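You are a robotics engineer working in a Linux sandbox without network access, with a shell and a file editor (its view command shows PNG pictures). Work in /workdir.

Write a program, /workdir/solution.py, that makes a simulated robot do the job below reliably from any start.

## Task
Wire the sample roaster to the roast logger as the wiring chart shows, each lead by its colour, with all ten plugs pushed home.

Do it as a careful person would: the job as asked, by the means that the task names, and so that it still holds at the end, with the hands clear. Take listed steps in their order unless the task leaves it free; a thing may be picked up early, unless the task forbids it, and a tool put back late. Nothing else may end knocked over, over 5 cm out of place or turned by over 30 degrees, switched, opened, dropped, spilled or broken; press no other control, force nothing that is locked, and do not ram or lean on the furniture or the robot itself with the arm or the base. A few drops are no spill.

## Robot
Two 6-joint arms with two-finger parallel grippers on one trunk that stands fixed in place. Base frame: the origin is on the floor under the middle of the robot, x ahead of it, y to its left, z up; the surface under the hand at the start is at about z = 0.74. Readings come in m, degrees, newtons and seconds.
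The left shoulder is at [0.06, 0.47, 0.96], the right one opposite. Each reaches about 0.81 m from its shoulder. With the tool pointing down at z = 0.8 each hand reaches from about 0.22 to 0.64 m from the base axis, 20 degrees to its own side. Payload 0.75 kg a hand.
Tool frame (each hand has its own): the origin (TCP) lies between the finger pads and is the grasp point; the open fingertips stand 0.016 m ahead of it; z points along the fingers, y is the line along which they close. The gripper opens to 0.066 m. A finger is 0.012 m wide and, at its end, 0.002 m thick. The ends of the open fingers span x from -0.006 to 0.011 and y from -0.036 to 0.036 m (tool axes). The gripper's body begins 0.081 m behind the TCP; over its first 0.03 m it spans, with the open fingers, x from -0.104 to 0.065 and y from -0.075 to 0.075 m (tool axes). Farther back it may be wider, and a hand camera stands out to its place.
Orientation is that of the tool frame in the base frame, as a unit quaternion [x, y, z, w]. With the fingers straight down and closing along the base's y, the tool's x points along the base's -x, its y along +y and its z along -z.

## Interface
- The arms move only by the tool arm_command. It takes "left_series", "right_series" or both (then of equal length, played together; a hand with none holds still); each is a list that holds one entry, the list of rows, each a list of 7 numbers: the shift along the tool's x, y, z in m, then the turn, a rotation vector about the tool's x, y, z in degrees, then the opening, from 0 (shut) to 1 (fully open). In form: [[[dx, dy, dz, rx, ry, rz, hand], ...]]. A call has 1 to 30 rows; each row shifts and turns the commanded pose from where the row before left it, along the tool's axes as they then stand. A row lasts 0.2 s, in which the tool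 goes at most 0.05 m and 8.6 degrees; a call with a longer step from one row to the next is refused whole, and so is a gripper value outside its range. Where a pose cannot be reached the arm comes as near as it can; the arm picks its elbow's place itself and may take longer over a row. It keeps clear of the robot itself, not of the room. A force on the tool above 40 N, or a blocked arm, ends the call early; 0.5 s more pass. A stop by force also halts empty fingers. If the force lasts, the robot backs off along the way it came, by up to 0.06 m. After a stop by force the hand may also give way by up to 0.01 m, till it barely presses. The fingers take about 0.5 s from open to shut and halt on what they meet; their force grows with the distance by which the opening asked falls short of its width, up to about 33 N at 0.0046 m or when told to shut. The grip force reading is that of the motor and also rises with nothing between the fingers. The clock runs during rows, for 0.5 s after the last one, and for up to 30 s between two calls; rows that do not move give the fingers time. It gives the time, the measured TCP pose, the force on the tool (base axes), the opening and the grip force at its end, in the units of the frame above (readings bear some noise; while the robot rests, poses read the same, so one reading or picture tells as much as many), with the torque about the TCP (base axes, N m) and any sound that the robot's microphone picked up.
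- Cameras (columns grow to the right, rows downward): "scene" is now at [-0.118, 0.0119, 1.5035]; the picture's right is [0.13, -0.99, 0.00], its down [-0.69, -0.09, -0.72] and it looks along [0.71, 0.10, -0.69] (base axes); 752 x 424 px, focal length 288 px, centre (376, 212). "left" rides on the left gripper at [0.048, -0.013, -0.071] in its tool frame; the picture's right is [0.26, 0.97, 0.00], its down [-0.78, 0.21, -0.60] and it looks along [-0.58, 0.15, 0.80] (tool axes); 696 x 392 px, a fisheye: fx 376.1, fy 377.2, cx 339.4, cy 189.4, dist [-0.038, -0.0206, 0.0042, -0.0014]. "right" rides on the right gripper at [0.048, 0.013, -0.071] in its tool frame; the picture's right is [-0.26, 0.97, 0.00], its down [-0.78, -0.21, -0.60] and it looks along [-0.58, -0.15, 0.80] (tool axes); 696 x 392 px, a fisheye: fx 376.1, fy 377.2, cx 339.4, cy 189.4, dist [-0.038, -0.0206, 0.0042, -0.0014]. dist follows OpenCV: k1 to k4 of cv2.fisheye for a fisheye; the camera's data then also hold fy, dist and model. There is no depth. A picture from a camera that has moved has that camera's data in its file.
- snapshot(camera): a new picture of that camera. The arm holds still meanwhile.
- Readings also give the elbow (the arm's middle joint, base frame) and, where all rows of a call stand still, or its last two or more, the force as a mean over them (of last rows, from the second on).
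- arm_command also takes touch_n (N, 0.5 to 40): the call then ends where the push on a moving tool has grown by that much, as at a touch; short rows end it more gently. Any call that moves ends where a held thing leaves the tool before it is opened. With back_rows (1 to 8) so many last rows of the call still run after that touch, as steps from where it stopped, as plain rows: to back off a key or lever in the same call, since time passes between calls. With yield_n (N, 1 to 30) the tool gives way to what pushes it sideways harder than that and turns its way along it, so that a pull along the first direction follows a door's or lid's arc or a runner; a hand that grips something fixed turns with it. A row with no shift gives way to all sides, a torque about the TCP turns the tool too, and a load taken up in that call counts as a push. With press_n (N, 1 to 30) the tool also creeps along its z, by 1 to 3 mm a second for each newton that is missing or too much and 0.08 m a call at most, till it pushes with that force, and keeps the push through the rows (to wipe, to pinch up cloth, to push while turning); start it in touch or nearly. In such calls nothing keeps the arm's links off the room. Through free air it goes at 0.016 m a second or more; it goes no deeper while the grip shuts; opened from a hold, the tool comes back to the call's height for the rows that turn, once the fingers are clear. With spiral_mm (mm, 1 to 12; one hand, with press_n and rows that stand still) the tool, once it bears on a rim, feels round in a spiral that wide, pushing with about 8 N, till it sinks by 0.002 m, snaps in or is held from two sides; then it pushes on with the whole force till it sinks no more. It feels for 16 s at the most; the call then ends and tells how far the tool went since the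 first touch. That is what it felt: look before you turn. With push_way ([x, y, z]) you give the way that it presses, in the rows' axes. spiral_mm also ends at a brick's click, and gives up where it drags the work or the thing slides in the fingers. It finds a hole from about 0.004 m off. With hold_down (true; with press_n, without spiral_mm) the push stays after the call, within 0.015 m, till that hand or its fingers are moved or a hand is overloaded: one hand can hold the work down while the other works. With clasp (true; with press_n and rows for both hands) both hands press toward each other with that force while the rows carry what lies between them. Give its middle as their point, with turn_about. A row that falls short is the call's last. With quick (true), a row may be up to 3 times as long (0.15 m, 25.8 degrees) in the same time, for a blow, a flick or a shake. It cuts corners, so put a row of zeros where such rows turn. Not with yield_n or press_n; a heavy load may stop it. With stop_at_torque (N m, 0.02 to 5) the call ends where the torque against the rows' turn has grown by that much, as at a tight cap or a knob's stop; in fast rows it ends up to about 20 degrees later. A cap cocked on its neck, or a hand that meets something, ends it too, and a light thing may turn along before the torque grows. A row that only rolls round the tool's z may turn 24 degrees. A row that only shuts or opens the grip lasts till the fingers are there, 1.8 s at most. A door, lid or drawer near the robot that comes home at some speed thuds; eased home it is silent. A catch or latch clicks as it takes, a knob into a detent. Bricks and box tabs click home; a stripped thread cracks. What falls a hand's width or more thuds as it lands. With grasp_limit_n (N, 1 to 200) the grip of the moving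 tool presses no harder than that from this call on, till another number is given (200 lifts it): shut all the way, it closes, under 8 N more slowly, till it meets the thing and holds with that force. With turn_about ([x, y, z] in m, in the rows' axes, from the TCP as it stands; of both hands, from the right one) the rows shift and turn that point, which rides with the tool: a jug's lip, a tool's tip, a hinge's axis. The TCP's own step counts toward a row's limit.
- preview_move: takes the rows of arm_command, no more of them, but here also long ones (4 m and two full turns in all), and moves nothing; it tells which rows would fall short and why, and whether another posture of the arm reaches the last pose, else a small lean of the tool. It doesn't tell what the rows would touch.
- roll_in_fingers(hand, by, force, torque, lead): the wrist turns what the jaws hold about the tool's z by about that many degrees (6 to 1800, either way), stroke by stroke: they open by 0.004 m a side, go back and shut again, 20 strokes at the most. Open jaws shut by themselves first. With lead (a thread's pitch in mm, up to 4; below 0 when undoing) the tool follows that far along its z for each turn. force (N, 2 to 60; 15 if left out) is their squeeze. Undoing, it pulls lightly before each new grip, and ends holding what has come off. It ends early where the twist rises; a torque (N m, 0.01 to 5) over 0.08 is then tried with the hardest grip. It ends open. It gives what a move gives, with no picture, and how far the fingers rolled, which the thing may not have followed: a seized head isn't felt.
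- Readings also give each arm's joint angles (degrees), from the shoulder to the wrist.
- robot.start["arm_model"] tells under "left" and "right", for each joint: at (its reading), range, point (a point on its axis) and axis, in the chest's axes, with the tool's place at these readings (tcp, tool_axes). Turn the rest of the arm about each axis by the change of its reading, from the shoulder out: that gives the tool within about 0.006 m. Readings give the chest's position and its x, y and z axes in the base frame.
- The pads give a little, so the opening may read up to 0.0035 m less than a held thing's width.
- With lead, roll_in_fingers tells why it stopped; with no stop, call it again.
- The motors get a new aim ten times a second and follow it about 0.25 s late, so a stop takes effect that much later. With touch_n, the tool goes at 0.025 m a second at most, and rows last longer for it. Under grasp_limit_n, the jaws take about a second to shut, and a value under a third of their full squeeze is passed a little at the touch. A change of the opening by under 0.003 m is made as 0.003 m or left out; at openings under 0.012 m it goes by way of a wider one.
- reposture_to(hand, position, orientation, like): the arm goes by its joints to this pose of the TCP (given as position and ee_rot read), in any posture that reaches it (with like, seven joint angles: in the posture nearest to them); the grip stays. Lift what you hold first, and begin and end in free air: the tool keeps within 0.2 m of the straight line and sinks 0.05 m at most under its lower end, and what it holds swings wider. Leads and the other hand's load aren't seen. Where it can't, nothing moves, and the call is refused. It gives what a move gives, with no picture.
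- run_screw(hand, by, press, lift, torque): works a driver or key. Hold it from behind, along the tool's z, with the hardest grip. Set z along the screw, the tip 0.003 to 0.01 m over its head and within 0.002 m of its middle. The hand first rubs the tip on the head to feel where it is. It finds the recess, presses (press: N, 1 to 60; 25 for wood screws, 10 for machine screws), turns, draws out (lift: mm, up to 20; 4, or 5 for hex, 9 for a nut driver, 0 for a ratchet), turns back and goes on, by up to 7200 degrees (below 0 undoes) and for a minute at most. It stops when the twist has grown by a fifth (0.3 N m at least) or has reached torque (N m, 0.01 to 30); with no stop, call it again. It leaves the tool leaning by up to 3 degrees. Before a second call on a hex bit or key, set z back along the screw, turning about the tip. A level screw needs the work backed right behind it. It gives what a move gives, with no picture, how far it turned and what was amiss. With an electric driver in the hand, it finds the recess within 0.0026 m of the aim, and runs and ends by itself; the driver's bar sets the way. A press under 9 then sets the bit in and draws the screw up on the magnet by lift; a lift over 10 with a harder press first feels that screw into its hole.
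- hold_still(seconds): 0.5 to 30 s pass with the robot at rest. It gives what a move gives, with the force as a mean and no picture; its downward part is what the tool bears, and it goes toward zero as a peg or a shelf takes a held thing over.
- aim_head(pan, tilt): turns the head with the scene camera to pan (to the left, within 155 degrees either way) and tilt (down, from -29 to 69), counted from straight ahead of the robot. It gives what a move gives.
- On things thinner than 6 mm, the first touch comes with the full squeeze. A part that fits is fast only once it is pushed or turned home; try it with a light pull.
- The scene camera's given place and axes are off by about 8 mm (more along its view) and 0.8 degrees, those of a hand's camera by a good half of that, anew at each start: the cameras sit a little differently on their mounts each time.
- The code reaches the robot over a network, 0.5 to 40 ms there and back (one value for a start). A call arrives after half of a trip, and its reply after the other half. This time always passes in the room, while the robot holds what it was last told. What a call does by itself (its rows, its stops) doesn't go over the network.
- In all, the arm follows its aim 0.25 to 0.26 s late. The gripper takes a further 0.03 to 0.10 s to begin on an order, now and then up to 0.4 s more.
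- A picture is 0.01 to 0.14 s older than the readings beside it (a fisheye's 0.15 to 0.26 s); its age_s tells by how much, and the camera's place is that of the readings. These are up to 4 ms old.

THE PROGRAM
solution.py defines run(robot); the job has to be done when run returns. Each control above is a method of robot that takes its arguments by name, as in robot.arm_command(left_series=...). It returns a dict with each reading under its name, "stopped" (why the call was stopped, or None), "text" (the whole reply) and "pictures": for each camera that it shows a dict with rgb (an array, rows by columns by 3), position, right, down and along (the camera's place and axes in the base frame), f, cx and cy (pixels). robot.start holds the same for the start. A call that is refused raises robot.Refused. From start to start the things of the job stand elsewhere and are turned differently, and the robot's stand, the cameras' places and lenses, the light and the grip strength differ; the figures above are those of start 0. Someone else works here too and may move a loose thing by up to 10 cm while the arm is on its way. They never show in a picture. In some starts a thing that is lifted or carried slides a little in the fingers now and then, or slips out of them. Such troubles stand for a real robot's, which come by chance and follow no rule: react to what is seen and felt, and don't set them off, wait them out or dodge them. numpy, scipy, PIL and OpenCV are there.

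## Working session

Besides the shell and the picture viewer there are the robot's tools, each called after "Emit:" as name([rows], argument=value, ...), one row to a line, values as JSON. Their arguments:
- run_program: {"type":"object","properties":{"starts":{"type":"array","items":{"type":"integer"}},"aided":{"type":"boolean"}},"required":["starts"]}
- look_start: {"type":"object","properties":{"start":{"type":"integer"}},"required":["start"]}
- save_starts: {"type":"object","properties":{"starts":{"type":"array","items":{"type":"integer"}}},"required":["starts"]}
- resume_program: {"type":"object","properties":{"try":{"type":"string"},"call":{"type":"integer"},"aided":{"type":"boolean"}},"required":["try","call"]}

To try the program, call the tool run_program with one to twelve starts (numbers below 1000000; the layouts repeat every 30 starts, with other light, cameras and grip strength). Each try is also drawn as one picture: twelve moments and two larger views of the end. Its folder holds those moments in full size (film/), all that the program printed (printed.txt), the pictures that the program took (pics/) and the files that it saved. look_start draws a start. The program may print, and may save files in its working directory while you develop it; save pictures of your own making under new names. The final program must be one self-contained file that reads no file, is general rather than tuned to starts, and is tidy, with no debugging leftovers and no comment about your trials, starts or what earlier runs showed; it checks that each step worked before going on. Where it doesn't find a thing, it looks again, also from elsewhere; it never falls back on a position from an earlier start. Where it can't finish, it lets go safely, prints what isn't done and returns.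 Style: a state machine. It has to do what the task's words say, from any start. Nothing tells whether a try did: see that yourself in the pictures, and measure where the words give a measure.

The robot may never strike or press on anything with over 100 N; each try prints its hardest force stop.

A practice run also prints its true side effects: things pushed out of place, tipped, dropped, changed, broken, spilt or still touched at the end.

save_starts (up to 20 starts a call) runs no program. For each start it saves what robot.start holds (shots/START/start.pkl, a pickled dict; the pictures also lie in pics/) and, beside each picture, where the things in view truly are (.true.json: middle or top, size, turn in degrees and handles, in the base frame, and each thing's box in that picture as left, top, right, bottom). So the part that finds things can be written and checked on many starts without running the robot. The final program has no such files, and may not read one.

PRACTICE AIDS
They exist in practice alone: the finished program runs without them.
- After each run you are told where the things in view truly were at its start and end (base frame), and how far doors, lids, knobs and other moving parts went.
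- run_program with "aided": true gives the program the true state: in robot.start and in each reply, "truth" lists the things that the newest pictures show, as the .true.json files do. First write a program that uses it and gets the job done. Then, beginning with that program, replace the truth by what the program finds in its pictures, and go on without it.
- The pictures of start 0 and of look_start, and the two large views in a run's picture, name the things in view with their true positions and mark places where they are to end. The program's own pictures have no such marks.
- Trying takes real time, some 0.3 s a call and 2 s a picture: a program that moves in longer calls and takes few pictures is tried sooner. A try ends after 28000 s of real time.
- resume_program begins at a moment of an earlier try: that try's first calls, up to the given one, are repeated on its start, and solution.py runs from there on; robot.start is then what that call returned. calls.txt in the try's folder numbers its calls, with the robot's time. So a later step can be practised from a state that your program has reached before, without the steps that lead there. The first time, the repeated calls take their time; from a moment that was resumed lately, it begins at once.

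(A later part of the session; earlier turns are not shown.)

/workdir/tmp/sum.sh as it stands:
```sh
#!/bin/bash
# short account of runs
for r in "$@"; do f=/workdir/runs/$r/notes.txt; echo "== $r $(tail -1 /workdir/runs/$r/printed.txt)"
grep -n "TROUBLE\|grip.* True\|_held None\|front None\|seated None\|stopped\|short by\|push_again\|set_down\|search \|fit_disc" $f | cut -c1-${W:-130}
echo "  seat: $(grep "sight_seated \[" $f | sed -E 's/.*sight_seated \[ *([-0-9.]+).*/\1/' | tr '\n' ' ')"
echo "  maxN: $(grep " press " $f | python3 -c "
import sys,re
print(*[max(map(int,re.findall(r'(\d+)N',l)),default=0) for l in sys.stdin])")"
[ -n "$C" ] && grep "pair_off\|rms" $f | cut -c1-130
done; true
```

Emit:
run_program(starts=[70,71,74,83,60,63,72,75], aided=true)

```text
start 70: the program ran to its end; ended at 948 s after 787 calls; force stops 0; side effects: none; picture: runs/032_start70/film.png
truly, at the start (base frame, m): yellow lead middle [0.292, 0.069, 0.743]; yellow plug middle [0.319, 0.371, 0.747], turned -6.0 degrees; yellow plug middle [0.261, -0.232, 0.747], turned -14.0 degrees; green lead middle [0.395, 0.03, 0.744]; green plug middle [0.424, 0.315, 0.747], turned 23.0 degrees; green plug middle [0.338, -0.259, 0.747], turned -9.0 degrees; white lead middle [0.464, 0.006, 0.743]; white plug middle [0.503, 0.306, 0.747], turned -7.0 degrees; white plug middle [0.425, -0.295, 0.747], turned -7.0 degrees; blue lead middle [0.25, 0.136, 0.743]; blue plug middle [0.243, 0.437, 0.747], turned 2.0 degrees; blue plug middle [0.256, -0.165, 0.747], turned 0.0 degrees; red lead middle [0.394, 0.102, 0.743]; red plug middle [0.381, 0.399, 0.747], turned 3.0 degrees; red plug middle [0.406, -0.195, 0.747], turned -2.0 degrees
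truly, at the end (base frame, m): yellow lead middle [0.392, 0.216, 0.759]; yellow plug middle [0.524, 0.395, 0.785], turned -90.0 degrees; yellow plug middle [0.524, 0.035, 0.785], turned 90.0 degrees; green lead middle [0.396, 0.165, 0.759]; green plug middle [0.524, 0.345, 0.785], turned -90.0 degrees; green plug middle [0.524, -0.015, 0.785], turned 90.0 degrees; white lead middle [0.402, 0.134, 0.758]; white plug middle [0.524, 0.295, 0.785], turned -90.0 degrees; white plug middle [0.524, 0.085, 0.785], turned 91.0 degrees; blue lead middle [0.392, 0.074, 0.761]; blue plug middle [0.522, 0.245, 0.785], turned -90.0 degrees; blue plug middle [0.522, -0.115, 0.785], turned 90.0 degrees; red lead middle [0.394, 0.066, 0.756]; red plug middle [0.522, 0.195, 0.785], turned -90.0 degrees; red plug middle [0.522, -0.065, 0.785], turned 90.0 degrees; new ring burr middle [0.376, -0.45, 0.751], turned -90.0 degrees
carry: the right arm has no way there
All ten plugs are home.
{'pecks': 11, 'snaps': np.int64(10), 'relays': 2, 'troubles': 1, 'again': 0}

start 71: the program ran to its end; ended at 1016 s after 849 calls; force stops 1, the hardest at 40 N; side effects: none; picture: runs/032_start71/film.png
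truly, at the start (base frame, m): yellow lead middle [0.431, 0.04, 0.743]; yellow plug middle [0.437, 0.342, 0.747], turned 3.0 degrees; yellow plug middle [0.396, -0.261, 0.747], turned -8.0 degrees; green lead middle [0.474, 0.125, 0.743]; green plug middle [0.493, 0.427, 0.747], turned -4.0 degrees; green plug middle [0.455, -0.178, 0.747], turned -4.0 degrees; white lead middle [0.316, 0.135, 0.743]; white plug middle [0.324, 0.438, 0.747], turned -2.0 degrees; white plug middle [0.308, -0.168, 0.747], turned -2.0 degrees; blue lead middle [0.341, 0.212, 0.743]; blue plug middle [0.348, 0.512, 0.747], turned -2.0 degrees; blue plug middle [0.332, -0.089, 0.747], turned -2.0 degrees; red lead middle [0.417, 0.224, 0.743]; red plug middle [0.426, 0.523, 0.747], turned -1.0 degrees; red plug middle [0.379, -0.073, 0.747], turned -15.0 degrees
truly, at the end (base frame, m): yellow lead middle [0.393, 0.21, 0.756]; yellow plug middle [0.524, 0.395, 0.785], turned -90.0 degrees; yellow plug middle [0.524, 0.035, 0.785], turned 90.0 degrees; green lead middle [0.443, 0.207, 0.762]; green plug middle [0.524, 0.345, 0.785], turned -90.0 degrees; green plug middle [0.524, -0.015, 0.785], turned 90.0 degrees; white lead middle [0.373, 0.187, 0.759]; white plug middle [0.524, 0.295, 0.785], turned -90.0 degrees; white plug middle [0.524, 0.085, 0.785], turned 91.0 degrees; blue lead middle [0.392, 0.077, 0.76]; blue plug middle [0.522, 0.245, 0.785], turned -90.0 degrees; blue plug middle [0.522, -0.115, 0.785], turned 90.0 degrees; red lead middle [0.386, 0.052, 0.757]; red plug middle [0.522, 0.195, 0.785], turned -90.0 degrees; red plug middle [0.522, -0.065, 0.785], turned 90.0 degrees; new ring burr middle [0.376, -0.45, 0.751], turned -90.0 degrees
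grasp: the yellow plug for socket 1 of the roaster has moved
All ten plugs are home.
{'pecks': 14, 'snaps': np.int64(10), 'relays': 0, 'troubles': 1, 'again': 1}

start 74: the program ran to its end; ended at 1068 s after 890 calls; force stops 2, the hardest at 40 N; side effects: none; picture: runs/032_start74/film.png
truly, at the start (base frame, m): yellow lead middle [0.406, 0.047, 0.744]; yellow plug middle [0.374, 0.347, 0.747], turned -1.0 degrees; yellow plug middle [0.446, -0.253, 0.747], turned 7.0 degrees; green lead middle [0.457, 0.133, 0.743]; green plug middle [0.457, 0.418, 0.747], turned 27.0 degrees; green plug middle [0.472, -0.153, 0.747], turned 22.0 degrees; white lead middle [0.443, 0.22, 0.744]; white plug middle [0.415, 0.521, 0.747], turned 5.0 degrees; white plug middle [0.471, -0.081, 0.747], turned 6.0 degrees; blue lead middle [0.343, 0.23, 0.743]; blue plug middle [0.316, 0.53, 0.747], turned 5.0 degrees; blue plug middle [0.369, -0.07, 0.747], turned 5.0 degrees; red lead middle [0.38, 0.107, 0.743]; red plug middle [0.392, 0.405, 0.747], turned 7.0 degrees; red plug middle [0.344, -0.192, 0.747], turned -8.0 degrees
truly, at the end (base frame, m): yellow lead middle [0.393, 0.213, 0.757]; yellow plug middle [0.524, 0.395, 0.785], turned -90.0 degrees; yellow plug middle [0.524, 0.035, 0.785], turned 92.0 degrees; green lead middle [0.405, 0.148, 0.756]; green plug middle [0.524, 0.345, 0.785], turned -90.0 degrees; green plug middle [0.524, -0.015, 0.785], turned 91.0 degrees; white lead middle [0.404, 0.174, 0.757]; white plug middle [0.524, 0.295, 0.785], turned -90.0 degrees; white plug middle [0.524, 0.085, 0.785], turned 92.0 degrees; blue lead middle [0.392, 0.07, 0.76]; blue plug middle [0.522, 0.245, 0.785], turned -90.0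 degrees; blue plug middle [0.522, -0.115, 0.785], turned 89.0 degrees; red lead middle [0.415, 0.044, 0.757]; red plug middle [0.522, 0.195, 0.785], turned -90.0 degrees; red plug middle [0.522, -0.065, 0.785], turned 90.0 degrees; new ring burr middle [0.376, -0.45, 0.751], turned -90.0 degrees
All ten plugs are home.
{'pecks': 13, 'snaps': np.int64(10), 'relays': 0, 'troubles': 0, 'again': 4}

start 83: the program ran to its end; ended at 1606 s after 1308 calls; force stops 2, the hardest at 40 N; side effects: none; picture: runs/032_start83/film.png
truly, at the start (base frame, m): yellow lead middle [0.386, 0.263, 0.743]; yellow plug middle [0.404, 0.557, 0.747], turned -19.0 degrees; yellow plug middle [0.375, -0.033, 0.747], turned -10.0 degrees; green lead middle [0.444, 0.026, 0.743]; green plug middle [0.494, 0.325, 0.747], turned -9.0 degrees; green plug middle [0.394, -0.273, 0.747], turned -9.0 degrees; white lead middle [0.392, 0.233, 0.743]; white plug middle [0.354, 0.532, 0.747], turned 3.0 degrees; white plug middle [0.445, -0.064, 0.747], turned 9.0 degrees; blue lead middle [0.284, 0.213, 0.743]; blue plug middle [0.299, 0.513, 0.747], turned -3.0 degrees; blue plug middle [0.269, -0.087, 0.747], turned -3.0 degrees; red lead middle [0.359, 0.088, 0.744]; red plug middle [0.438, 0.375, 0.747], turned -11.0 degrees; red plug middle [0.303, -0.205, 0.747], turned -12.0 degrees
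truly, at the end (base frame, m): yellow lead middle [0.394, 0.208, 0.756]; yellow plug middle [0.524, 0.395, 0.785], turned -90.0 degrees; yellow plug middle [0.524, 0.035, 0.784], turned 92.0 degrees; green lead middle [0.396, 0.156, 0.756]; green plug middle [0.524, 0.345, 0.785], turned -90.0 degrees; green plug middle [0.524, -0.015, 0.785], turned 90.0 degrees; white lead middle [0.394, 0.169, 0.762]; white plug middle [0.524, 0.295, 0.785], turned -90.0 degrees; white plug middle [0.524, 0.085, 0.785], turned -89.0 degrees; blue lead middle [0.392, 0.07, 0.761]; blue plug middle [0.522, 0.245, 0.785], turned -90.0 degrees; blue plug middle [0.522, -0.115, 0.785], turned 90.0 degrees; red lead middle [0.378, 0.058, 0.757]; red plug middle [0.522, 0.195, 0.785], turned -90.0 degrees; red plug middle [0.522, -0.065, 0.785], turned 90.0 degrees; new ring burr middle [0.376, -0.45, 0.751], turned -90.0 degrees
line_up: the right arm has no way there
carry: the right arm has no way there
All ten plugs are home.
{'pecks': 16, 'snaps': np.int64(10), 'relays': 4, 'troubles': 2, 'again': 7}

start 60: the program ran to its end; ended at 1058 s after 860 calls; force stops 1, the hardest at 40 N; side effects: none; picture: runs/032_start60/film.png
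truly, at the start (base frame, m): yellow lead middle [0.346, 0.24, 0.743]; yellow plug middle [0.366, 0.542, 0.747], turned -4.0 degrees; yellow plug middle [0.326, -0.063, 0.747], turned -4.0 degrees; green lead middle [0.491, 0.148, 0.743]; green plug middle [0.513, 0.45, 0.747], turned -4.0 degrees; green plug middle [0.471, -0.154, 0.747], turned 1.0 degrees; white lead middle [0.294, 0.078, 0.743]; white plug middle [0.288, 0.377, 0.747], turned -3.0 degrees; white plug middle [0.301, -0.221, 0.747], turned -1.0 degrees; blue lead middle [0.289, 0.075, 0.744]; blue plug middle [0.33, 0.371, 0.747], turned -8.0 degrees; blue plug middle [0.246, -0.221, 0.747], turned -7.0 degrees; red lead middle [0.451, 0.22, 0.743]; red plug middle [0.413, 0.519, 0.747], turned 7.0 degrees; red plug middle [0.492, -0.078, 0.747], turned 11.0 degrees
truly, at the end (base frame, m): yellow lead middle [0.395, 0.204, 0.756]; yellow plug middle [0.524, 0.395, 0.785], turned -90.0 degrees; yellow plug middle [0.524, 0.035, 0.785], turned 91.0 degrees; green lead middle [0.398, 0.175, 0.757]; green plug middle [0.524, 0.345, 0.785], turned -90.0 degrees; green plug middle [0.524, -0.015, 0.785], turned 90.0 degrees; white lead middle [0.378, 0.165, 0.757]; white plug middle [0.524, 0.295, 0.785], turned -90.0 degrees; white plug middle [0.524, 0.085, 0.785], turned 91.0 degrees; blue lead middle [0.391, 0.07, 0.76]; blue plug middle [0.522, 0.245, 0.785], turned -90.0 degrees; blue plug middle [0.522, -0.115, 0.785], turned 90.0 degrees; red lead middle [0.393, 0.107, 0.758]; red plug middle [0.522, 0.195, 0.785], turned -90.0 degrees; red plug middle [0.522, -0.065, 0.785], turned 91.0 degrees; new ring burr middle [0.376, -0.45, 0.751], turned -90.0 degrees
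All ten plugs are home.
{'pecks': 13, 'snaps': np.int64(10), 'relays': 0, 'troubles': 0, 'again': 1}

start 63: the program ran to its end; ended at 819 s after 668 calls; force stops 0; side effects: none; picture: runs/032_start63/film.png
truly, at the start (base frame, m): yellow lead middle [0.393, -0.001, 0.743]; yellow plug middle [0.331, 0.29, 0.747], turned 13.0 degrees; yellow plug middle [0.469, -0.29, 0.747], turned 3.0 degrees; green lead middle [0.473, 0.105, 0.743]; green plug middle [0.437, 0.405, 0.747], turned 5.0 degrees; green plug middle [0.52, -0.194, 0.747], turned 12.0 degrees; white lead middle [0.434, -0.002, 0.743]; white plug middle [0.476, 0.298, 0.747], turned -7.0 degrees; white plug middle [0.395, -0.302, 0.747], turned -7.0 degrees; blue lead middle [0.264, 0.078, 0.743]; blue plug middle [0.289, 0.377, 0.747], turned -5.0 degrees; blue plug middle [0.24, -0.222, 0.747], turned -5.0 degrees; red lead middle [0.463, 0.011, 0.744]; red plug middle [0.391, 0.302, 0.747], turned 13.0 degrees; red plug middle [0.529, -0.282, 0.747], turned 17.0 degrees
truly, at the end (base frame, m): yellow lead middle [0.392, 0.161, 0.758]; yellow plug middle [0.524, 0.345, 0.785], turned -90.0 degrees; yellow plug middle [0.524, -0.015, 0.785], turned 90.0 degrees; green lead middle [0.4, 0.122, 0.756]; green plug middle [0.524, 0.295, 0.785], turned -90.0 degrees; green plug middle [0.524, -0.065, 0.785], turned 90.0 degrees; white lead middle [0.397, 0.095, 0.759]; white plug middle [0.524, 0.245, 0.785], turned -90.0 degrees; white plug middle [0.524, 0.035, 0.785], turned 90.0 degrees; blue lead middle [0.391, 0.022, 0.761]; blue plug middle [0.522, 0.195, 0.785], turned -90.0 degrees; blue plug middle [0.522, -0.165, 0.785], turned 90.0 degrees; red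 lead middle [0.381, -0.01, 0.757]; red plug middle [0.522, 0.145, 0.785], turned -90.0 degrees; red plug middle [0.522, -0.115, 0.785], turned 90.0 degrees; new ring burr middle [0.376, -0.5, 0.751], turned -90.0 degrees
All ten plugs are home.
{'pecks': 10, 'snaps': np.int64(10), 'relays': 0, 'troubles': 0, 'again': 0}

start 72: the program ran to its end; ended at 809 s after 667 calls; force stops 0; side effects: none; picture: runs/032_start72/film.png
truly, at the start (base frame, m): yellow lead middle [0.299, -0.053, 0.743]; yellow plug middle [0.233, 0.243, 0.747], turned 17.0 degrees; yellow plug middle [0.36, -0.35, 0.747], turned 11.0 degrees; green lead middle [0.501, -0.01, 0.744]; green plug middle [0.511, 0.292, 0.747], turned -2.0 degrees; green plug middle [0.478, -0.311, 0.747], turned -1.0 degrees; white lead middle [0.416, 0.111, 0.743]; white plug middle [0.416, 0.414, 0.747], turned 0.0 degrees; white plug middle [0.417, -0.191, 0.747], turned 0.0 degrees; blue lead middle [0.264, 0.022, 0.743]; blue plug middle [0.245, 0.322, 0.747], turned 7.0 degrees; blue plug middle [0.283, -0.278, 0.747], turned 4.0 degrees; red lead middle [0.484, -0.09, 0.743]; red plug middle [0.465, 0.209, 0.747], turned 2.0 degrees; red plug middle [0.502, -0.39, 0.747], turned 1.0 degrees
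truly, at the end (base frame, m): yellow lead middle [0.392, 0.113, 0.762]; yellow plug middle [0.524, 0.295, 0.785], turned -90.0 degrees; yellow plug middle [0.524, -0.065, 0.785], turned 90.0 degrees; green lead middle [0.398, 0.073, 0.756]; green plug middle [0.524, 0.245, 0.785], turned -90.0 degrees; green plug middle [0.524, -0.115, 0.785], turned 90.0 degrees; white lead middle [0.374, 0.1, 0.757]; white plug middle [0.524, 0.195, 0.785], turned -90.0 degrees; white plug middle [0.524, -0.015, 0.785], turned 91.0 degrees; blue lead middle [0.392, -0.024, 0.76]; blue plug middle [0.522, 0.145, 0.785], turned -90.0 degrees; blue plug middle [0.522, -0.215, 0.785], turned 90.0 degrees; red lead middle [0.382, -0.063, 0.757]; red plug middle [0.522, 0.095, 0.785], turned -90.0 degrees; red plug middle [0.522, -0.165, 0.785], turned 90.0 degrees; new ring burr middle [0.376, -0.55, 0.751], turned -90.0 degrees
All ten plugs are home.
{'pecks': 10, 'snaps': np.int64(10), 'relays': 0, 'troubles': 0, 'again': 0}

start 75: the program ran to its end; ended at 810 s after 670 calls; force stops 0; side effects: none; picture: runs/032_start75/film.png
truly, at the start (base frame, m): yellow lead middle [0.383, 0.107, 0.743]; yellow plug middle [0.437, 0.404, 0.747], turned -6.0 degrees; yellow plug middle [0.327, -0.19, 0.747], turned -11.0 degrees; green lead middle [0.512, 0.046, 0.743]; green plug middle [0.543, 0.347, 0.747], turned -11.0 degrees; green plug middle [0.485, -0.255, 0.747], turned -4.0 degrees; white lead middle [0.477, -0.042, 0.743]; white plug middle [0.477, 0.261, 0.747], turned 0.0 degrees; white plug middle [0.479, -0.344, 0.747], turned 7.0 degrees; blue lead middle [0.272, 0.099, 0.743]; blue plug middle [0.305, 0.398, 0.747], turned -6.0 degrees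; blue plug middle [0.239, -0.2, 0.747], turned -6.0 degrees; red lead middle [0.384, -0.044, 0.743]; red plug middle [0.402, 0.257, 0.747], turned -1.0 degrees; red plug middle [0.363, -0.344, 0.747], turned -4.0 degrees
truly, at the end (base frame, m): yellow lead middle [0.392, 0.067, 0.76]; yellow plug middle [0.524, 0.245, 0.785], turned -90.0 degrees; yellow plug middle [0.524, -0.115, 0.785], turned 89.0 degrees; green lead middle [0.396, 0.028, 0.757]; green plug middle [0.524, 0.195, 0.785], turned -90.0 degrees; green plug middle [0.524, -0.165, 0.785], turned 90.0 degrees; white lead middle [0.382, 0.011, 0.757]; white plug middle [0.524, 0.145, 0.785], turned -90.0 degrees; white plug middle [0.524, -0.065, 0.785], turned 90.0 degrees; blue lead middle [0.391, -0.081, 0.761]; blue plug middle [0.522, 0.095, 0.785], turned -90.0 degrees; blue plug middle [0.522, -0.265, 0.785], turned 89.0 degrees; red lead middle [0.38, -0.095, 0.757]; red plug middle [0.522, 0.045, 0.785], turned -90.0 degrees; red plug middle [0.522, -0.215, 0.785], turned 90.0 degrees; new ring burr middle [0.376, -0.6, 0.751], turned -90.0 degrees
All ten plugs are home.
{'pecks': 10, 'snaps': np.int64(10), 'relays': 0, 'troubles': 0, 'again': 0}
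```

```bash
cd /workdir && C=1 tmp/sum.sh 032_start70 032_start71 032_start74 032_start83 032_start60
```

```text
== 032_start70 {'pecks': 11, 'snaps': np.int64(10), 'relays': 2, 'troubles': 1, 'again': 0}
66:147 set_down the white plug for socket 3 of the roaster
159:      TEXT 405 ['stopped in row 2 (right hand): the arm was blocked; the commanded pose is now the measured one']
164:     sight_seated None #50 0.00 0.07 0.13
165:     fit_disc 1.00 #50 1.00
167:     sight_seated None #51 0.03 0.14 0.13
168:     fit_disc 1.00 #51 1.00
170:     sight_seated None #52 0.00 0.00 0.07
171:     fit_disc 1.00 #52 1.00
183:  TROUBLE the right arm has no way there w0.0128 #56
185:434 set_down the white plug for socket 1 of the logger
  seat: -13.5 -13.6 -14.1 -13.5 -14.6 -13.7 -13.8 -13.7 -13.4 -13. -13.7 -14.8 -14.7 -14.2 -14.3 -13.3 -13.3 -13.5 -13.4 -12.8 
  maxN: 27 25 32 23 27 26 28 25 30 31 29
     pair_off [0, 1, 2, 3, 4] [98. 97. 98. 97. 98.] [38. 45. 37. 35. 35.] #4
     pair_off [1, 2, 0, 4, 3] [91. 98. 98. 96. 97.] [ 5. 12. 11. 16. 15.] #4
     pair_off [0, 1, 2, 3, 4] [87. 98. 97. 99. 96.] [40. 29. 27. 49. 43.] #4
== 032_start71 {'pecks': 14, 'snaps': np.int64(10), 'relays': 0, 'troubles': 1, 'again': 1}
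110:  TROUBLE the yellow plug for socket 1 of the roaster has moved w0.0248 #35
121:     sight_held None #39 0.48 0.48 0.56 0.56 0.41 0.43
126:     sight_held None #41 0.35 0.35 0.20 0.20 0.34 0.34
145:     sight_held None #46 0.47 0.40 0.30 0.29 0.39 0.45
154:      TEXT 384 ['stopped in row 2 (right hand): the force on the tool passed its limit at 40 N (the readings are from after th
160:389 push_again the white plug for socket 1 of the logger
171:      TEXT 440 ['stopped in row 2 (right hand): the arm was blocked; the commanded pose is now the measured one']
176:     sight_seated None #52 0.00 0.12 0.12
177:     fit_disc 1.00 #52 1.00
179:     sight_seated None #53 0.10 0.14 0.13
180:     fit_disc 1.00 #53 1.00
182:     sight_seated None #54 0.03 0.03 0.10
183:     fit_disc 1.00 #54 1.00
  seat: -12.9 -13.9 -14.1 -13.7 -14.4 -18.9 -13.5 -13.9 -13.6 -13.4 -12.9 -14. -14.8 -14.9 -14.3 -14.1 -13.5 -13.3 -13.8 -13.5 -13. 
  maxN: 25 27 29 27 29 35 19 29 38 39 29 36 32 28
     pair_off [0, 1, 2, 3, 4] [95. 96. 95. 95. 96.] [35. 41. 32. 33. 34.] #4
     pair_off [1, 2, 0, 4, 3] [96. 98. 97. 97. 97.] [ 8.  9. 13. 19. 19.] #4
     pair_off [0, 1, 2, 3, 4] [92. 94. 96. 94. 91.] [40. 25. 28. 39. 39.] #4
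== 032_start74 {'pecks': 13, 'snaps': np.int64(10), 'relays': 0, 'troubles': 0, 'again': 4}
147:      TEXT 390 ['stopped in row 2 (right hand): the force on the tool passed its limit at 40 N (the readings are from after th
153:395 push_again the white plug for socket 1 of the logger
164:      TEXT 450 ['stopped in row 2 (right hand): the arm was blocked; the commanded pose is now the measured one']
170:455 push_again the white plug for socket 1 of the logger
181:      TEXT 505 ['stopped in row 2 (right hand): the force on the tool passed its limit at 40 N (the readings are from after th
187:510 push_again the white plug for socket 1 of the logger
198:      TEXT 564 ['heard: snap', 'stopped in row 2 (right hand): the arm was blocked; the commanded pose is now the measured one
325:     sight_front None #104 0.00
327:834 push_again the white plug for socket 1 of the logger
333:     sight_front None #105 0.00
391:     sight_front None #119 0.00
  seat: -13.4 -13.8 -13.6 -13.2 -12.8 -20.1 -19.2 -18.3 -14. -13.7 -14.2 -13.5 -13. -13.8 -14.3 -14.5 -14. -13.3 -15.9 -15.7 -14.3 -13.9 -13.8 -12.9 -13.3 -14.2 -14.3 -14.1 -13.3 -13.7 -14.1 -13.7 -12.9 -15.7 
  maxN: 22 24 23 28 18 32 34 33 33 0 34 29 30 26 37
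     roaster [5, 5, 4, 5, 3, 5, 4] rms 0.61 [530.1 296.9 782.5] -0.2 [-0.2  0.2  0.2 -0.2  1.3  1.5]
     logger [5, 4, 4, 5, 4, 5, 3] rms 0.39 [526.   -5.7 782.5] 0.5 [ 0.   0.  -0.3  2.8  1.7 -3.5]
     pair_off [0, 1, 2, 3, 4] [95. 97. 93. 96. 95.] [36. 46. 32. 33. 34.] #19
     pair_off [1, 2, 0, 4, 3] [95. 96. 96. 98. 95.] [ 9.  8. 14. 21. 13.] #19
     pair_off [0, 1, 2, 3, 4] [91. 97. 95. 98. 97.] [43. 27. 24. 47. 44.] #19
== 032_start83 {'pecks': 16, 'snaps': np.int64(10), 'relays': 4, 'troubles': 2, 'again': 7}
85:    grip left True -12 -12 0.025 0.0 0.0 0
91:239 set_down the green plug for socket 2 of the roaster
155:  TROUBLE the right arm has no way there w0.0130 #63
157:393 set_down the white plug for socket 1 of the logger
178:      TEXT 466 ['stopped in row 2 (right hand): the arm was blocked; the commanded pose is now the measured one']
183:     sight_seated None #70 0.00 0.11 0.11
184:     fit_disc 1.00 #70 1.00
186:     sight_seated None #71 0.08 0.15 0.13
187:     fit_disc 1.00 #71 1.00
189:     sight_seated None #72 0.00 0.01 0.06
190:     fit_disc 1.00 #72 1.00
209:      TEXT 532 ['stopped in row 2 (right hand): the arm was blocked; the commanded pose is now the measured one']
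214:     sight_seated None #79 0.00 0.01 0.10
215:     fit_disc 1.00 #79 1.00
217:     sight_seated None #80 0.10 0.13 0.10
218:     fit_disc 1.00 #80 1.00
220:     sight_seated None #81 0.00 0.00 0.01
221:     fit_disc 1.00 #81 1.00
233:  TROUBLE the right arm has no way there w0.0128 #85
235:561 set_down the white plug for socket 1 of the logger
256:      TEXT 629 ['stopped in row 2 (right hand): the arm was blocked; the commanded pose is now the measured one']
261:     sight_seated None #92 0.09 0.00 0.12
262:     fit_disc 1.00 #92 1.00
264:     sight_seated None #93 0.04 0.14 0.12
265:     fit_disc 1.00 #93 1.00
267:     sight_seated None #94 0.00 0.00 0.01
268:     fit_disc 1.00 #94 1.00
369:    grip right True 32 18 0.016 0.027 0.0 0
374:894 set_down the white plug for socket 1 of the logger
395:      TEXT 968 ['stopped in row 2 (right hand): the force on the tool passed its limit at 40 N (the readings are from after th
401:973 push_again the white plug for socket 1 of the logger
412:      TEXT 1023 ['stopped in row 2 (right hand): the force on the tool passed its limit at 40 N (the readings are from after t
418:1028 push_again the white plug for socket 1 of the logger
429:      TEXT 1080 ['stopped in row 2 (right hand): the arm was blocked; the commanded pose is now the measured one']
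435:1085 push_again the white plug for socket 1 of the logger
447:      TEXT 1139 ['stopped in row 2 (right hand): the arm was blocked; the commanded pose is now the measured one']
448:      TEXT 1151 ['stopped in row 2 (right hand): the arm was blocked; the commanded pose is now the measured one']
475:     sight_front None #147 0.00
477:1167 push_again the yellow plug for socket 1 of the roaster
519:1207 push_again the white plug for socket 3 of the roaster
525:     sight_front None #157 0.00
527:1228 push_again the white plug for socket 3 of the roaster
533:     sight_front None #158 0.00
535:1249 push_again the white plug for socket 3 of the roaster
  seat: -13.4 -14. -13.5 -13.4 -12.7 -13.6 -13.9 -13.6 -13.1 -18.5 -18.7 -18.9 -13.3 -14.3 -14. -14.8 -14. -14.6 -12.7 -14.3 -13.6 -13.6 -13. -13.4 -14. -14. -14.9 -16.5 -16.4 -14.1 -13.6 -12.9 -14.3 -13.4 -13.8 -13. -13.4 -14.2 -14.1 -14.4 -13.9 -13.2 -14.1 -13.6 -13.6 -13.1 -13.6 
  maxN: 27 20 29 31 22 20 17 24 29 33 26 31 34 24 32 27 0 33 33 30 31
     roaster [5, 5, 4, 5, 3, 5, 4] rms 0.26 [532.7 290.3 782.6] -0.2 [-0.2  0.8 -0.9  2.1  1.4  0.6]
     logger [5, 4, 5, 4, 4, 4, 3] rms 0.31 [545.9 -21.1 782.5] -0.6 [ 0.   0.7 -0.4 -1.8 -1.4 -2. ]
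     pair_off [0, 1, 2, 3, 4] [94. 96. 93. 97. 92.] [33. 40. 32. 36. 27.] #19
     pair_off [1, 2, 0, 4, 3] [97. 97. 98. 96. 85.] [ 8.  9. 17. 14.  6.] #19
     pair_off [0, 1, 2, 3, 4] [94. 92. 97. 93. 93.] [41. 23. 28. 36. 39.] #19
== 032_start60 {'pecks': 13, 'snaps': np.int64(10), 'relays': 0, 'troubles': 0, 'again': 1}
147:      TEXT 398 ['stopped in row 2 (right hand): the force on the tool passed its limit at 40 N (the readings are from after th
153:403 push_again the white plug for socket 1 of the logger
164:      TEXT 455 ['stopped in row 2 (right hand): the arm was blocked; the commanded pose is now the measured one']
169:     sight_seated None #65 0.00 0.11 0.06
170:     fit_disc 1.00 #65 1.00
172:     sight_seated None #66 0.08 0.15 0.11
173:     fit_disc 1.00 #66 1.00
175:     sight_seated None #67 0.00 0.00 0.03
176:     fit_disc 1.00 #67 1.00
195:      TEXT 530 ['stopped in row 2 (right hand): the arm was blocked; the commanded pose is now the measured one']
200:     sight_seated None #74 0.07 0.11 0.09
201:     fit_disc 1.00 #74 1.00
203:     sight_seated None #75 0.06 0.12 0.10
204:     fit_disc 1.00 #75 1.00
206:     sight_seated None #76 0.00 0.00 0.00
207:     fit_disc 1.00 #76 1.00
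  seat: -13.4 -13.6 -13.9 -13.8 -13.6 -18.5 -13.3 -13.7 -13.6 -13.6 -12.7 -14.2 -14.4 -14.2 -14.2 -13.8 -13.4 -13.9 -13.5 -13.6 -12.9 
  maxN: 26 21 30 26 32 36 17 23 30 32 29 33 30
     roaster [5, 5, 4, 5, 5, 5, 3] rms 0.30 [532.8 305.3 782.6] 1.0 [-0.   0.6 -0.3 -2.8  1.9 -3.2]
     logger [5, 5, 5, 4, 4, 4, 3] rms 0.31 [538.1 -22.9 782.5] -0.4 [ 0.2  0.2  0.3 -3.2  0.5  1.8]
     pair_off [0, 1, 2, 3, 4] [97. 97. 97. 96. 95.] [37. 44. 39. 31. 36.] #20
     pair_off [1, 2, 0, 4, 3] [96. 98. 97. 95. 94.] [10. 11. 12. 25. 10.] #20
     pair_off [0, 1, 2, 3, 4] [92. 97. 97. 99. 94.] [42. 27. 27. 48. 43.] #20
```

```bash
cd /workdir && for r in 032_start70 032_start71 032_start74 032_start83 032_start60; do echo "== $r"; awk '/^[0-9]+ /{p=($0 ~ /white plug for socket 1 of the logger/)} p' runs/$r/notes.txt | grep -v "survey\|^ *->" | grep "press\|creep 1[0-9]\|creep [5-9]\|heard\|seated\|grip\|TROUBLE\|sight_held\|push_again" | cut -c1-420 | head -${N:-24}; done
```

```text
== 032_start70
    grip right False 38 0 0.025 0.0 0.0 0
     creep 14: (-7.0 -1.6 -0.4) (-5.2 -0.9 -0.3) (-3.8 0.4 -0.7) #46
     sight_held [-3.1 -0.5 18.9] [-179.7  -35.1  179.2] #47 0.72 0.70 0.64 0.58 0.70 0.77
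     sight_held [-7.1 -0.5 22.5] [179.9 -41.4 180. ] #48 0.76 0.76 0.76 0.26 0.64 0.71
     creep 10: (-19.1 -0.4 0.2) (-17.0 -1.0 0.5) (-14.8 -0.0 0.4) #48
     sight_held [-9.6 -0.7 25.7] [-179.6  -42.5  180. ] #49 0.74 0.65 0.75 0.70 0.83 0.78
     creep 12: (-7.4 1.0 -0.3) (-5.7 0.3 0.2) (-3.1 -0.0 0.8) (-2.5 -0.6 -0.1) (-1.1 -0.1 -1.2) (1.2 -1.5 -0.1) (2.1 0.4 0.7) (4.3 -0.3 0.7) (5.3 0.3 0.2) (7.4 -0.6 0.0) #49
     press 11: (12.4 -2.1 3.3 11N) (12.8 0.4 1.2 17N) (12.6 1.1 1.1 15N) (12.7 1.4 1.1 22N) (13.0 1.6 1.0 19N) (13.2 1.8 1.0 19N) (13.2 1.8 1.1 21N) (13.2 2.0 1.0 26N) (13.3 2.1 0.9 23N) (13.2 2.3 1.0 23N) (12.6 2.2 0.7 3N) q [ 57.  59.  61. -78.  21. 142.] #49
     sight_seated None #50 0.00 0.07 0.13
     sight_seated None #51 0.03 0.14 0.13
     sight_seated None #52 0.00 0.00 0.07
    grip right False 44 6 0.025 0.0 0.0 0
     creep 9: (-2.6 0.4 0.5) (-0.8 0.6 0.1) (1.4 0.9 -0.1) #55
     sight_held [-0.2  0.1 12.1] [-179.6  -44.   179.6] #56 0.92
  TROUBLE the right arm has no way there w0.0128 #56
     creep 12: (-1.3 -1.3 -1.4) (-0.3 0.0 -0.1) (1.6 0.1 -0.1) #56
    grip right False 38 0 0.025 0.0 0.0 0
     creep 9: (-3.6 0.5 -0.1) (-1.8 0.2 -0.1) (0.6 0.4 0.2) #59
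     sight_held [-2.2 -0.4 14.1] [179.7 -36.3 180. ] #60 0.68 0.63 0.62 0.57 0.75 0.70
     sight_held [-1.6 -0.2 13.1] [ 179.8  -37.3 -179.8] #61 0.84 0.81 0.80 0.21 0.81 0.74
     creep 11: (-19.4 -0.3 -0.2) (-17.8 0.2 0.0) (-14.6 -0.4 0.7) #61
     sight_held [-1.7  0.2 12.3] [ 179.5  -39.8 -179.4] #62 0.71 0.67 0.45 0.39 0.69 0.67
     creep 15: (-6.8 0.9 -0.0) (-4.8 -0.0 0.8) (-3.4 -0.9 -0.1) (-2.9 0.0 0.2) (-0.8 -0.8 -0.3) (-0.4 -0.4 -0.1) (1.9 0.8 0.1) (2.5 0.4 -0.7) (2.7 0.5 -0.8) (2.7 0.5 -0.8) #62
      TEXT 509 ['heard: snap']
== 032_start71
    grip right False 38 0 0.025 0.0 0.0 0
     creep 9: (-9.4 1.0 0.0) (-6.2 -0.4 0.6) (-4.7 -0.6 0.9) #45
     sight_held None #46 0.47 0.40 0.30 0.29 0.39 0.45
     sight_held [ 0.   0.5 16.5] [ 179.5  -38.1 -179.6] #47 0.80 0.79 0.78 0.33 0.82 0.73
     creep 11: (-17.7 0.3 -0.4) (-15.5 0.3 -0.2) (-13.4 -0.2 0.2) #47
     sight_held [-0.4  0.6 16.9] [ 179.4  -38.6 -179.4] #48 0.79 0.77 0.56 0.36 0.75 0.71
     creep 14: (-5.2 -0.4 0.3) (-3.7 -0.0 -0.2) (-2.5 -0.4 0.2) (-1.5 -0.3 -0.5) (0.3 -0.4 -0.1) (1.4 0.4 0.1) (2.7 0.1 -0.6) (2.7 0.2 -0.8) (2.7 0.3 -0.9) (2.5 0.5 -1.5) #48
     press 13: (2.6 0.5 -1.7 15N) (4.5 0.5 -1.5 11N) (7.8 0.6 -1.1 13N) (8.2 0.6 -1.3 16N) (8.5 0.5 -1.6 27N) (8.9 0.5 -1.6 27N) (9.5 0.6 -1.6 32N) (10.0 0.8 -1.6 28N) (10.0 0.9 -1.5 31N) (9.9 1.0 -1.7 34N) (10.1 1.0 -1.7 35N) (10.2 1.2 -1.6 25N) (9.8 0.5 -1.4 9N) q [ 53.  59.  60. -52.  16. 118.] #48
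     sight_seated [-18.9  -0.1  -0.4] [41.2  0.2  0.8] #49 0.91 0.90 0.88
389 push_again the white plug for socket 1 of the logger
     creep 9: (-3.4 -0.5 0.6) (-1.1 -0.3 1.1) (0.8 -0.7 0.7) #49
     sight_held [-3.5 -0.  15.1] [ 179.6  -42.3 -179.5] #50 0.80 0.77 0.79 0.30 0.79 0.67
     creep 11: (-18.0 0.4 -1.0) (-15.9 0.5 -0.3) (-13.5 0.6 0.2) #50
     sight_held [-5.3 -0.6 18.2] [-179.6  -40.8  179.6] #51 0.72 0.65 0.75 0.75 0.84 0.77
     creep 11: (-8.2 -0.9 -1.4) (-6.8 -0.5 -0.5) (-5.6 0.4 0.0) (-3.5 1.8 1.4) (-1.1 0.1 0.7) (-0.2 0.7 0.4) (1.2 0.2 0.7) (2.3 -0.2 -0.6) (5.0 -0.3 0.3) (5.7 0.1 0.0) #51
     press 11: (10.7 -1.6 2.4 11N) (10.9 1.4 1.0 18N) (11.1 2.0 0.7 12N) (11.0 2.9 0.5 9N) (10.9 3.0 0.2 11N) (11.0 2.9 0.2 13N) (11.2 3.1 0.2 14N) (11.2 3.3 0.3 16N) (11.3 3.3 0.5 13N) (11.4 3.5 0.4 19N) (10.3 3.9 0.2 2N) q [ 54.  60.  61. -70.  18. 136.] #51
     sight_seated None #52 0.00 0.12 0.12
     sight_seated None #53 0.10 0.14 0.13
     sight_seated None #54 0.03 0.03 0.10
    grip right False 38 30 0.025 0.0 0.0 0
     creep 8: (-2.8 -0.6 -0.6) (-1.4 -0.3 -0.4) (0.7 -0.2 0.1) #57
     sight_held [ 2.7 -0.1 20.9] [ 178.5  -35.5 -178.6] #58 0.71 0.74 0.41 0.35 0.75 0.73
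     sight_held [ 3.  -0.1 20.8] [ 179.6  -32.8 -179.4] #59 0.74 0.72 0.70 0.36 0.66 0.66
     creep 11: (-17.6 -1.4 -0.5) (-16.0 0.2 0.4) (-14.3 -0.3 0.3) #59
== 032_start74
    grip right False 20 12 0.025 0.0 0.0 0
     creep 7: (-1.7 -0.4 1.0) (-0.2 -0.5 0.7) (-0.3 -0.5 0.6) #57
     sight_held [ 1.6  0.4 12.6] [179.9 -20.5 179.2] #58 0.87
     sight_held [-0.2  0.1 14.9] [-179.9  -22.1 -178.9] #59 0.69 0.79 0.62 0.35 0.74 0.67
     creep 11: (-18.3 0.1 -0.3) (-16.7 -0.5 -0.6) (-14.3 -0.6 -0.4) #59
     sight_held [ 0.1  0.2 14.1] [ 179.3  -24.  -178.7] #60 0.73 0.77 0.68 0.35 0.72 0.61
     creep 15: (-5.4 1.0 1.1) (-5.1 -0.3 0.3) (-3.6 -0.9 -0.6) (-1.7 0.2 -0.1) (-0.9 -0.1 -0.6) (0.6 -0.6 -0.5) (1.5 -0.2 -0.3) (1.7 -0.0 -0.6) (2.5 0.3 -1.9) (2.5 0.3 -1.9) #60
     press 6: (2.8 0.1 -1.9 14N) (5.4 -0.4 -2.3 23N) (8.6 -0.4 -2.1 23N) (8.7 -0.3 -2.2 32N) (9.1 -0.1 -2.2 25N) (9.1 0.1 -2.9 5N) q [50. 62. 52. 12. 20. 49.] #60
     sight_seated [-20.1  -1.2  -1. ] [37.4 -1.3  3. ] #61 0.67 0.77 0.80
395 push_again the white plug for socket 1 of the logger
     creep 10: (-1.8 -0.7 -0.2) (-0.2 0.4 0.1) (2.3 -0.6 0.2) #61
     sight_held [ 0.4 -0.   9.3] [-178.4  -38.   179. ] #62 0.85 0.81 0.82 0.26 0.87
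     creep 11: (-19.2 -0.1 -1.2) (-17.4 0.4 -0.6) (-14.8 -0.0 0.4) #62
     sight_held [0.3 0.3 8.8] [-179.4  -39.7  179.4] #63 0.82 0.81 0.78 0.25 0.68 0.61
     creep 14: (-8.3 0.6 -0.3) (-4.8 1.2 1.7) (-4.7 -0.5 0.0) (-2.3 0.5 0.1) (-1.3 -0.0 -0.2) (-0.0 -0.2 -0.7) (1.7 -0.7 -0.2) (2.2 0.3 -0.5) (2.3 0.4 -0.5) (2.2 0.4 -0.8) #63
     press 11: (2.2 0.6 -1.7 18N) (3.9 0.5 -1.0 14N) (7.5 0.5 -0.8 13N) (7.9 0.6 -1.0 26N) (8.3 0.5 -0.9 15N) (8.4 0.6 -0.8 22N) (8.2 0.5 -0.6 24N) (8.4 0.5 -0.5 26N) (8.8 0.4 -0.4 26N) (9.0 0.7 -0.5 34N) (9.6 0.4 -1.3 4N) q [ 56.  63.  55. -57.  18. 120.] #63
     sight_seated [-19.2  -0.4  -0.6] [34.5 -0.4  1. ] #64 0.90 0.88 0.88
455 push_again the white plug for socket 1 of the logger
     creep 9: (-2.5 1.0 -0.3) (-0.9 0.9 -0.6) (1.4 0.4 -1.3) #64
     sight_held [-0.8  0.3  8.7] [-179.4  -38.3  179. ] #65 0.90
     creep 12: (-16.6 -0.8 0.3) (-15.2 2.0 -0.6) (-11.4 0.5 1.2) #65
     sight_held [-1.1  0.3  8.8] [-179.3  -38.8  179.3] #66 0.90
     creep 13: (-5.9 -0.6 -0.1) (-4.8 -0.3 0.3) (-4.5 1.3 -0.4) (-2.5 0.7 -0.2) (-1.2 -0.5 0.0) (-0.4 0.3 0.2) (1.4 -0.8 0.1) (2.3 0.1 -0.3) (2.3 0.1 -0.5) (2.3 0.2 -0.9) #66
     press 7: (3.4 0.3 -0.2 12N) (4.9 0.4 -0.1 18N) (8.5 0.3 0.1 18N) (9.9 0.1 -0.4 27N) (10.4 0.3 -1.0 27N) (10.4 0.3 -0.9 33N) (11.1 0.2 -1.9 1N) q [ 56.  63.  54. -50.  18. 113.] #66
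== 032_start83
    grip right False 20 12 0.025 0.0 0.0 0
     creep 6: (-6.1 0.4 0.5) (-3.6 0.6 -0.2) (-3.2 0.7 -0.5) #61
     sight_held [ 0.7 -0.1 16. ] [ 178.   -21.3 -179.8] #62 0.81 0.82 0.83 0.61 0.79 0.75
     sight_held [-2.2 -0.  19. ] [179.9 -27.4 179.9] #63 0.64 0.58 0.54 0.29 0.71 0.61
  TROUBLE the right arm has no way there w0.0130 #63
     creep 7: (-5.5 0.3 -1.5) (-1.7 -0.2 -2.2) (0.4 -0.4 -0.9) #63
    grip right False 32 30 0.025 0.0 0.0 0
     creep 8: (-3.4 -0.7 0.7) (-1.3 -1.1 1.6) (0.9 -1.3 -0.4) #66
     sight_held [ 1.7  0.2 14.2] [179.  -33.2 179.7] #67 0.74 0.72 0.73 0.25 0.72 0.67
     sight_held [-0.   0.1 15.9] [ 178.9  -36.6 -179.4] #68 0.73 0.71 0.73 0.38 0.77 0.72
     creep 12: (-18.4 -1.5 0.3) (-16.4 1.3 -0.6) (-14.2 0.1 0.4) #68
     sight_held [-0.9  0.1 16.8] [ 178.9  -38.1 -179.5] #69 0.75 0.65 0.78 0.71 0.79 0.78
     creep 15: (-3.7 0.8 -0.7) (-2.4 -0.0 -0.2) (-0.2 -1.3 0.3) (0.3 -0.5 -0.5) (2.0 0.5 -0.1) (3.0 0.4 -0.4) (4.5 -0.4 -0.7) (4.8 0.5 -1.5) (4.8 0.6 -1.7) (4.8 0.5 -1.7) #69
     press 11: (5.0 0.6 -2.1 10N) (5.2 0.6 -2.3 13N) (5.4 0.5 -2.2 15N) (5.3 0.5 -2.4 18N) (5.4 0.5 -2.5 20N) (5.4 0.4 -2.8 13N) (5.6 0.3 -2.9 17N) (5.6 0.2 -3.0 18N) (5.7 0.3 -3.2 17N) (5.8 0.2 -3.1 17N) (5.4 -0.4 -2.2 10N) q [ 53.  59.  60. -48.  15. 113.] #69
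     sight_seated None #70 0.00 0.11 0.11
     sight_seated None #71 0.08 0.15 0.13
     sight_seated None #72 0.00 0.01 0.06
    grip right False 38 30 0.025 0.0 0.0 0
     creep 8: (-3.7 -0.8 0.2) (-1.7 -0.9 1.1) (0.7 -1.0 0.6) #75
     sight_held [ 3.4  0.4 14.6] [ 179.5  -42.2 -179.4] #76 0.70 0.68 0.67 0.34 0.71 0.59
     sight_held [ 0.2  0.1 18.8] [ 179.2  -45.1 -178. ] #77 0.76 0.73 0.74 0.31 0.77 0.68
     creep 11: (-18.1 1.1 0.1) (-16.1 0.3 0.2) (-14.3 -0.4 0.1) #77
     sight_held [-1.5 -0.1 21.3] [-179.9  -46.1 -178.9] #78 0.76 0.68 0.72 0.39 0.78 0.66
     creep 12: (-6.7 0.1 -0.2) (-5.9 0.3 -0.5) (-4.8 0.1 -0.5) (-2.7 -0.2 -0.1) (-1.1 -0.5 0.6) (0.3 0.5 0.2) (1.6 0.0 -0.1) (3.3 -0.3 0.4) (4.8 0.3 0.1) (6.4 0.4 0.5) #78
== 032_start60
    grip right False 32 0 0.025 0.0 0.0 0
     creep 8: (-2.5 -0.1 -0.2) (-0.6 -0.2 0.2) (0.9 -0.3 -0.2) #58
     sight_held [-0.5  0.3 11.9] [ 179.1  -32.3 -179.5] #59 0.64 0.70 0.64 0.27 0.59 0.52
     sight_held [-0.6  0.5 11.8] [ 179.4  -32.6 -179.9] #60 0.81 0.78 0.77 0.25 0.79 0.70
     creep 11: (-17.5 -0.1 0.0) (-16.1 0.8 -1.6) (-14.0 -0.8 -0.6) #60
     sight_held [-0.9  0.4 12.5] [179.7 -31.9 179.8] #61 0.87
     creep 14: (-6.2 0.1 0.0) (-3.4 0.9 0.8) (-2.1 -0.8 0.4) (-1.0 -0.4 -0.5) (0.6 -0.1 -0.3) (2.2 -0.2 0.5) (2.9 0.2 -0.4) (3.1 0.3 -0.6) (3.3 0.3 -0.7) (3.8 0.4 -1.0) #61
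     press 6: (5.6 0.3 -0.8 15N) (9.5 0.1 -0.8 26N) (10.4 0.2 -1.3 36N) (10.8 0.1 -1.4 21N) (11.1 -0.0 -1.8 23N) (10.9 0.7 -1.9 3N) q [ 52.  62.  48. -15.  27.  74.] #61
     sight_seated [-18.5  -0.4  -0.5] [29.2  0.8  1.2] #62 0.87 0.87 0.85
403 push_again the white plug for socket 1 of the logger
     creep 9: (-2.4 0.5 -0.3) (-0.0 -0.1 -0.3) (1.8 -0.8 -0.8) #62
     sight_held [-2.2  0.7 10.2] [ 179.2  -37.5 -179.9] #63 0.74 0.73 0.71 0.20 0.75 0.73
     creep 12: (-17.7 -0.5 0.3) (-15.2 -0.5 -0.2) (-13.2 -0.9 -0.3) #63
     sight_held [-4.8 -0.  14.4] [179.9 -35.  179.5] #64 0.80 0.76 0.76 0.40 0.84 0.64
     creep 11: (-5.4 0.4 -0.3) (-3.5 0.7 0.5) (-3.2 0.3 0.1) (-2.7 0.8 -0.0) (-0.8 0.1 0.3) (0.4 0.6 -0.2) (2.0 0.0 0.1) (3.2 0.2 -0.6) (5.1 -1.2 -0.5) (6.2 0.7 0.1) #64
     press 11: (7.8 1.2 0.2 12N) (8.1 1.8 -0.3 13N) (8.0 2.1 -0.6 17N) (8.2 3.4 -0.4 12N) (8.4 4.0 -0.2 11N) (8.5 3.8 -0.2 12N) (8.6 3.8 -0.2 10N) (8.7 3.9 -0.1 12N) (8.8 3.6 0.1 13N) (9.1 3.9 0.1 14N) (7.7 4.4 -0.3 2N) q [ 53.  59.  61. -46.  12. 108.] #64
     sight_seated None #65 0.00 0.11 0.06
     sight_seated None #66 0.08 0.15 0.11
     sight_seated None #67 0.00 0.00 0.03
    grip right False 44 12 0.025 0.0 0.0 0
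     creep 8: (-3.6 -0.1 -0.3) (-1.4 0.0 0.9) (0.3 0.8 1.4) #70
     sight_held [ 2.   0.2 13.4] [ 179.7  -43.3 -179.8] #71 0.71 0.64 0.44 0.31 0.71 0.62
     sight_held [ 1.7  0.1 14.3] [-179.5  -41.6 -179.8] #72 0.80 0.75 0.75 0.42 0.84 0.78
     creep 11: (-17.0 -0.3 -0.4) (-15.4 0.1 0.0) (-13.3 -0.3 0.1) #72
```

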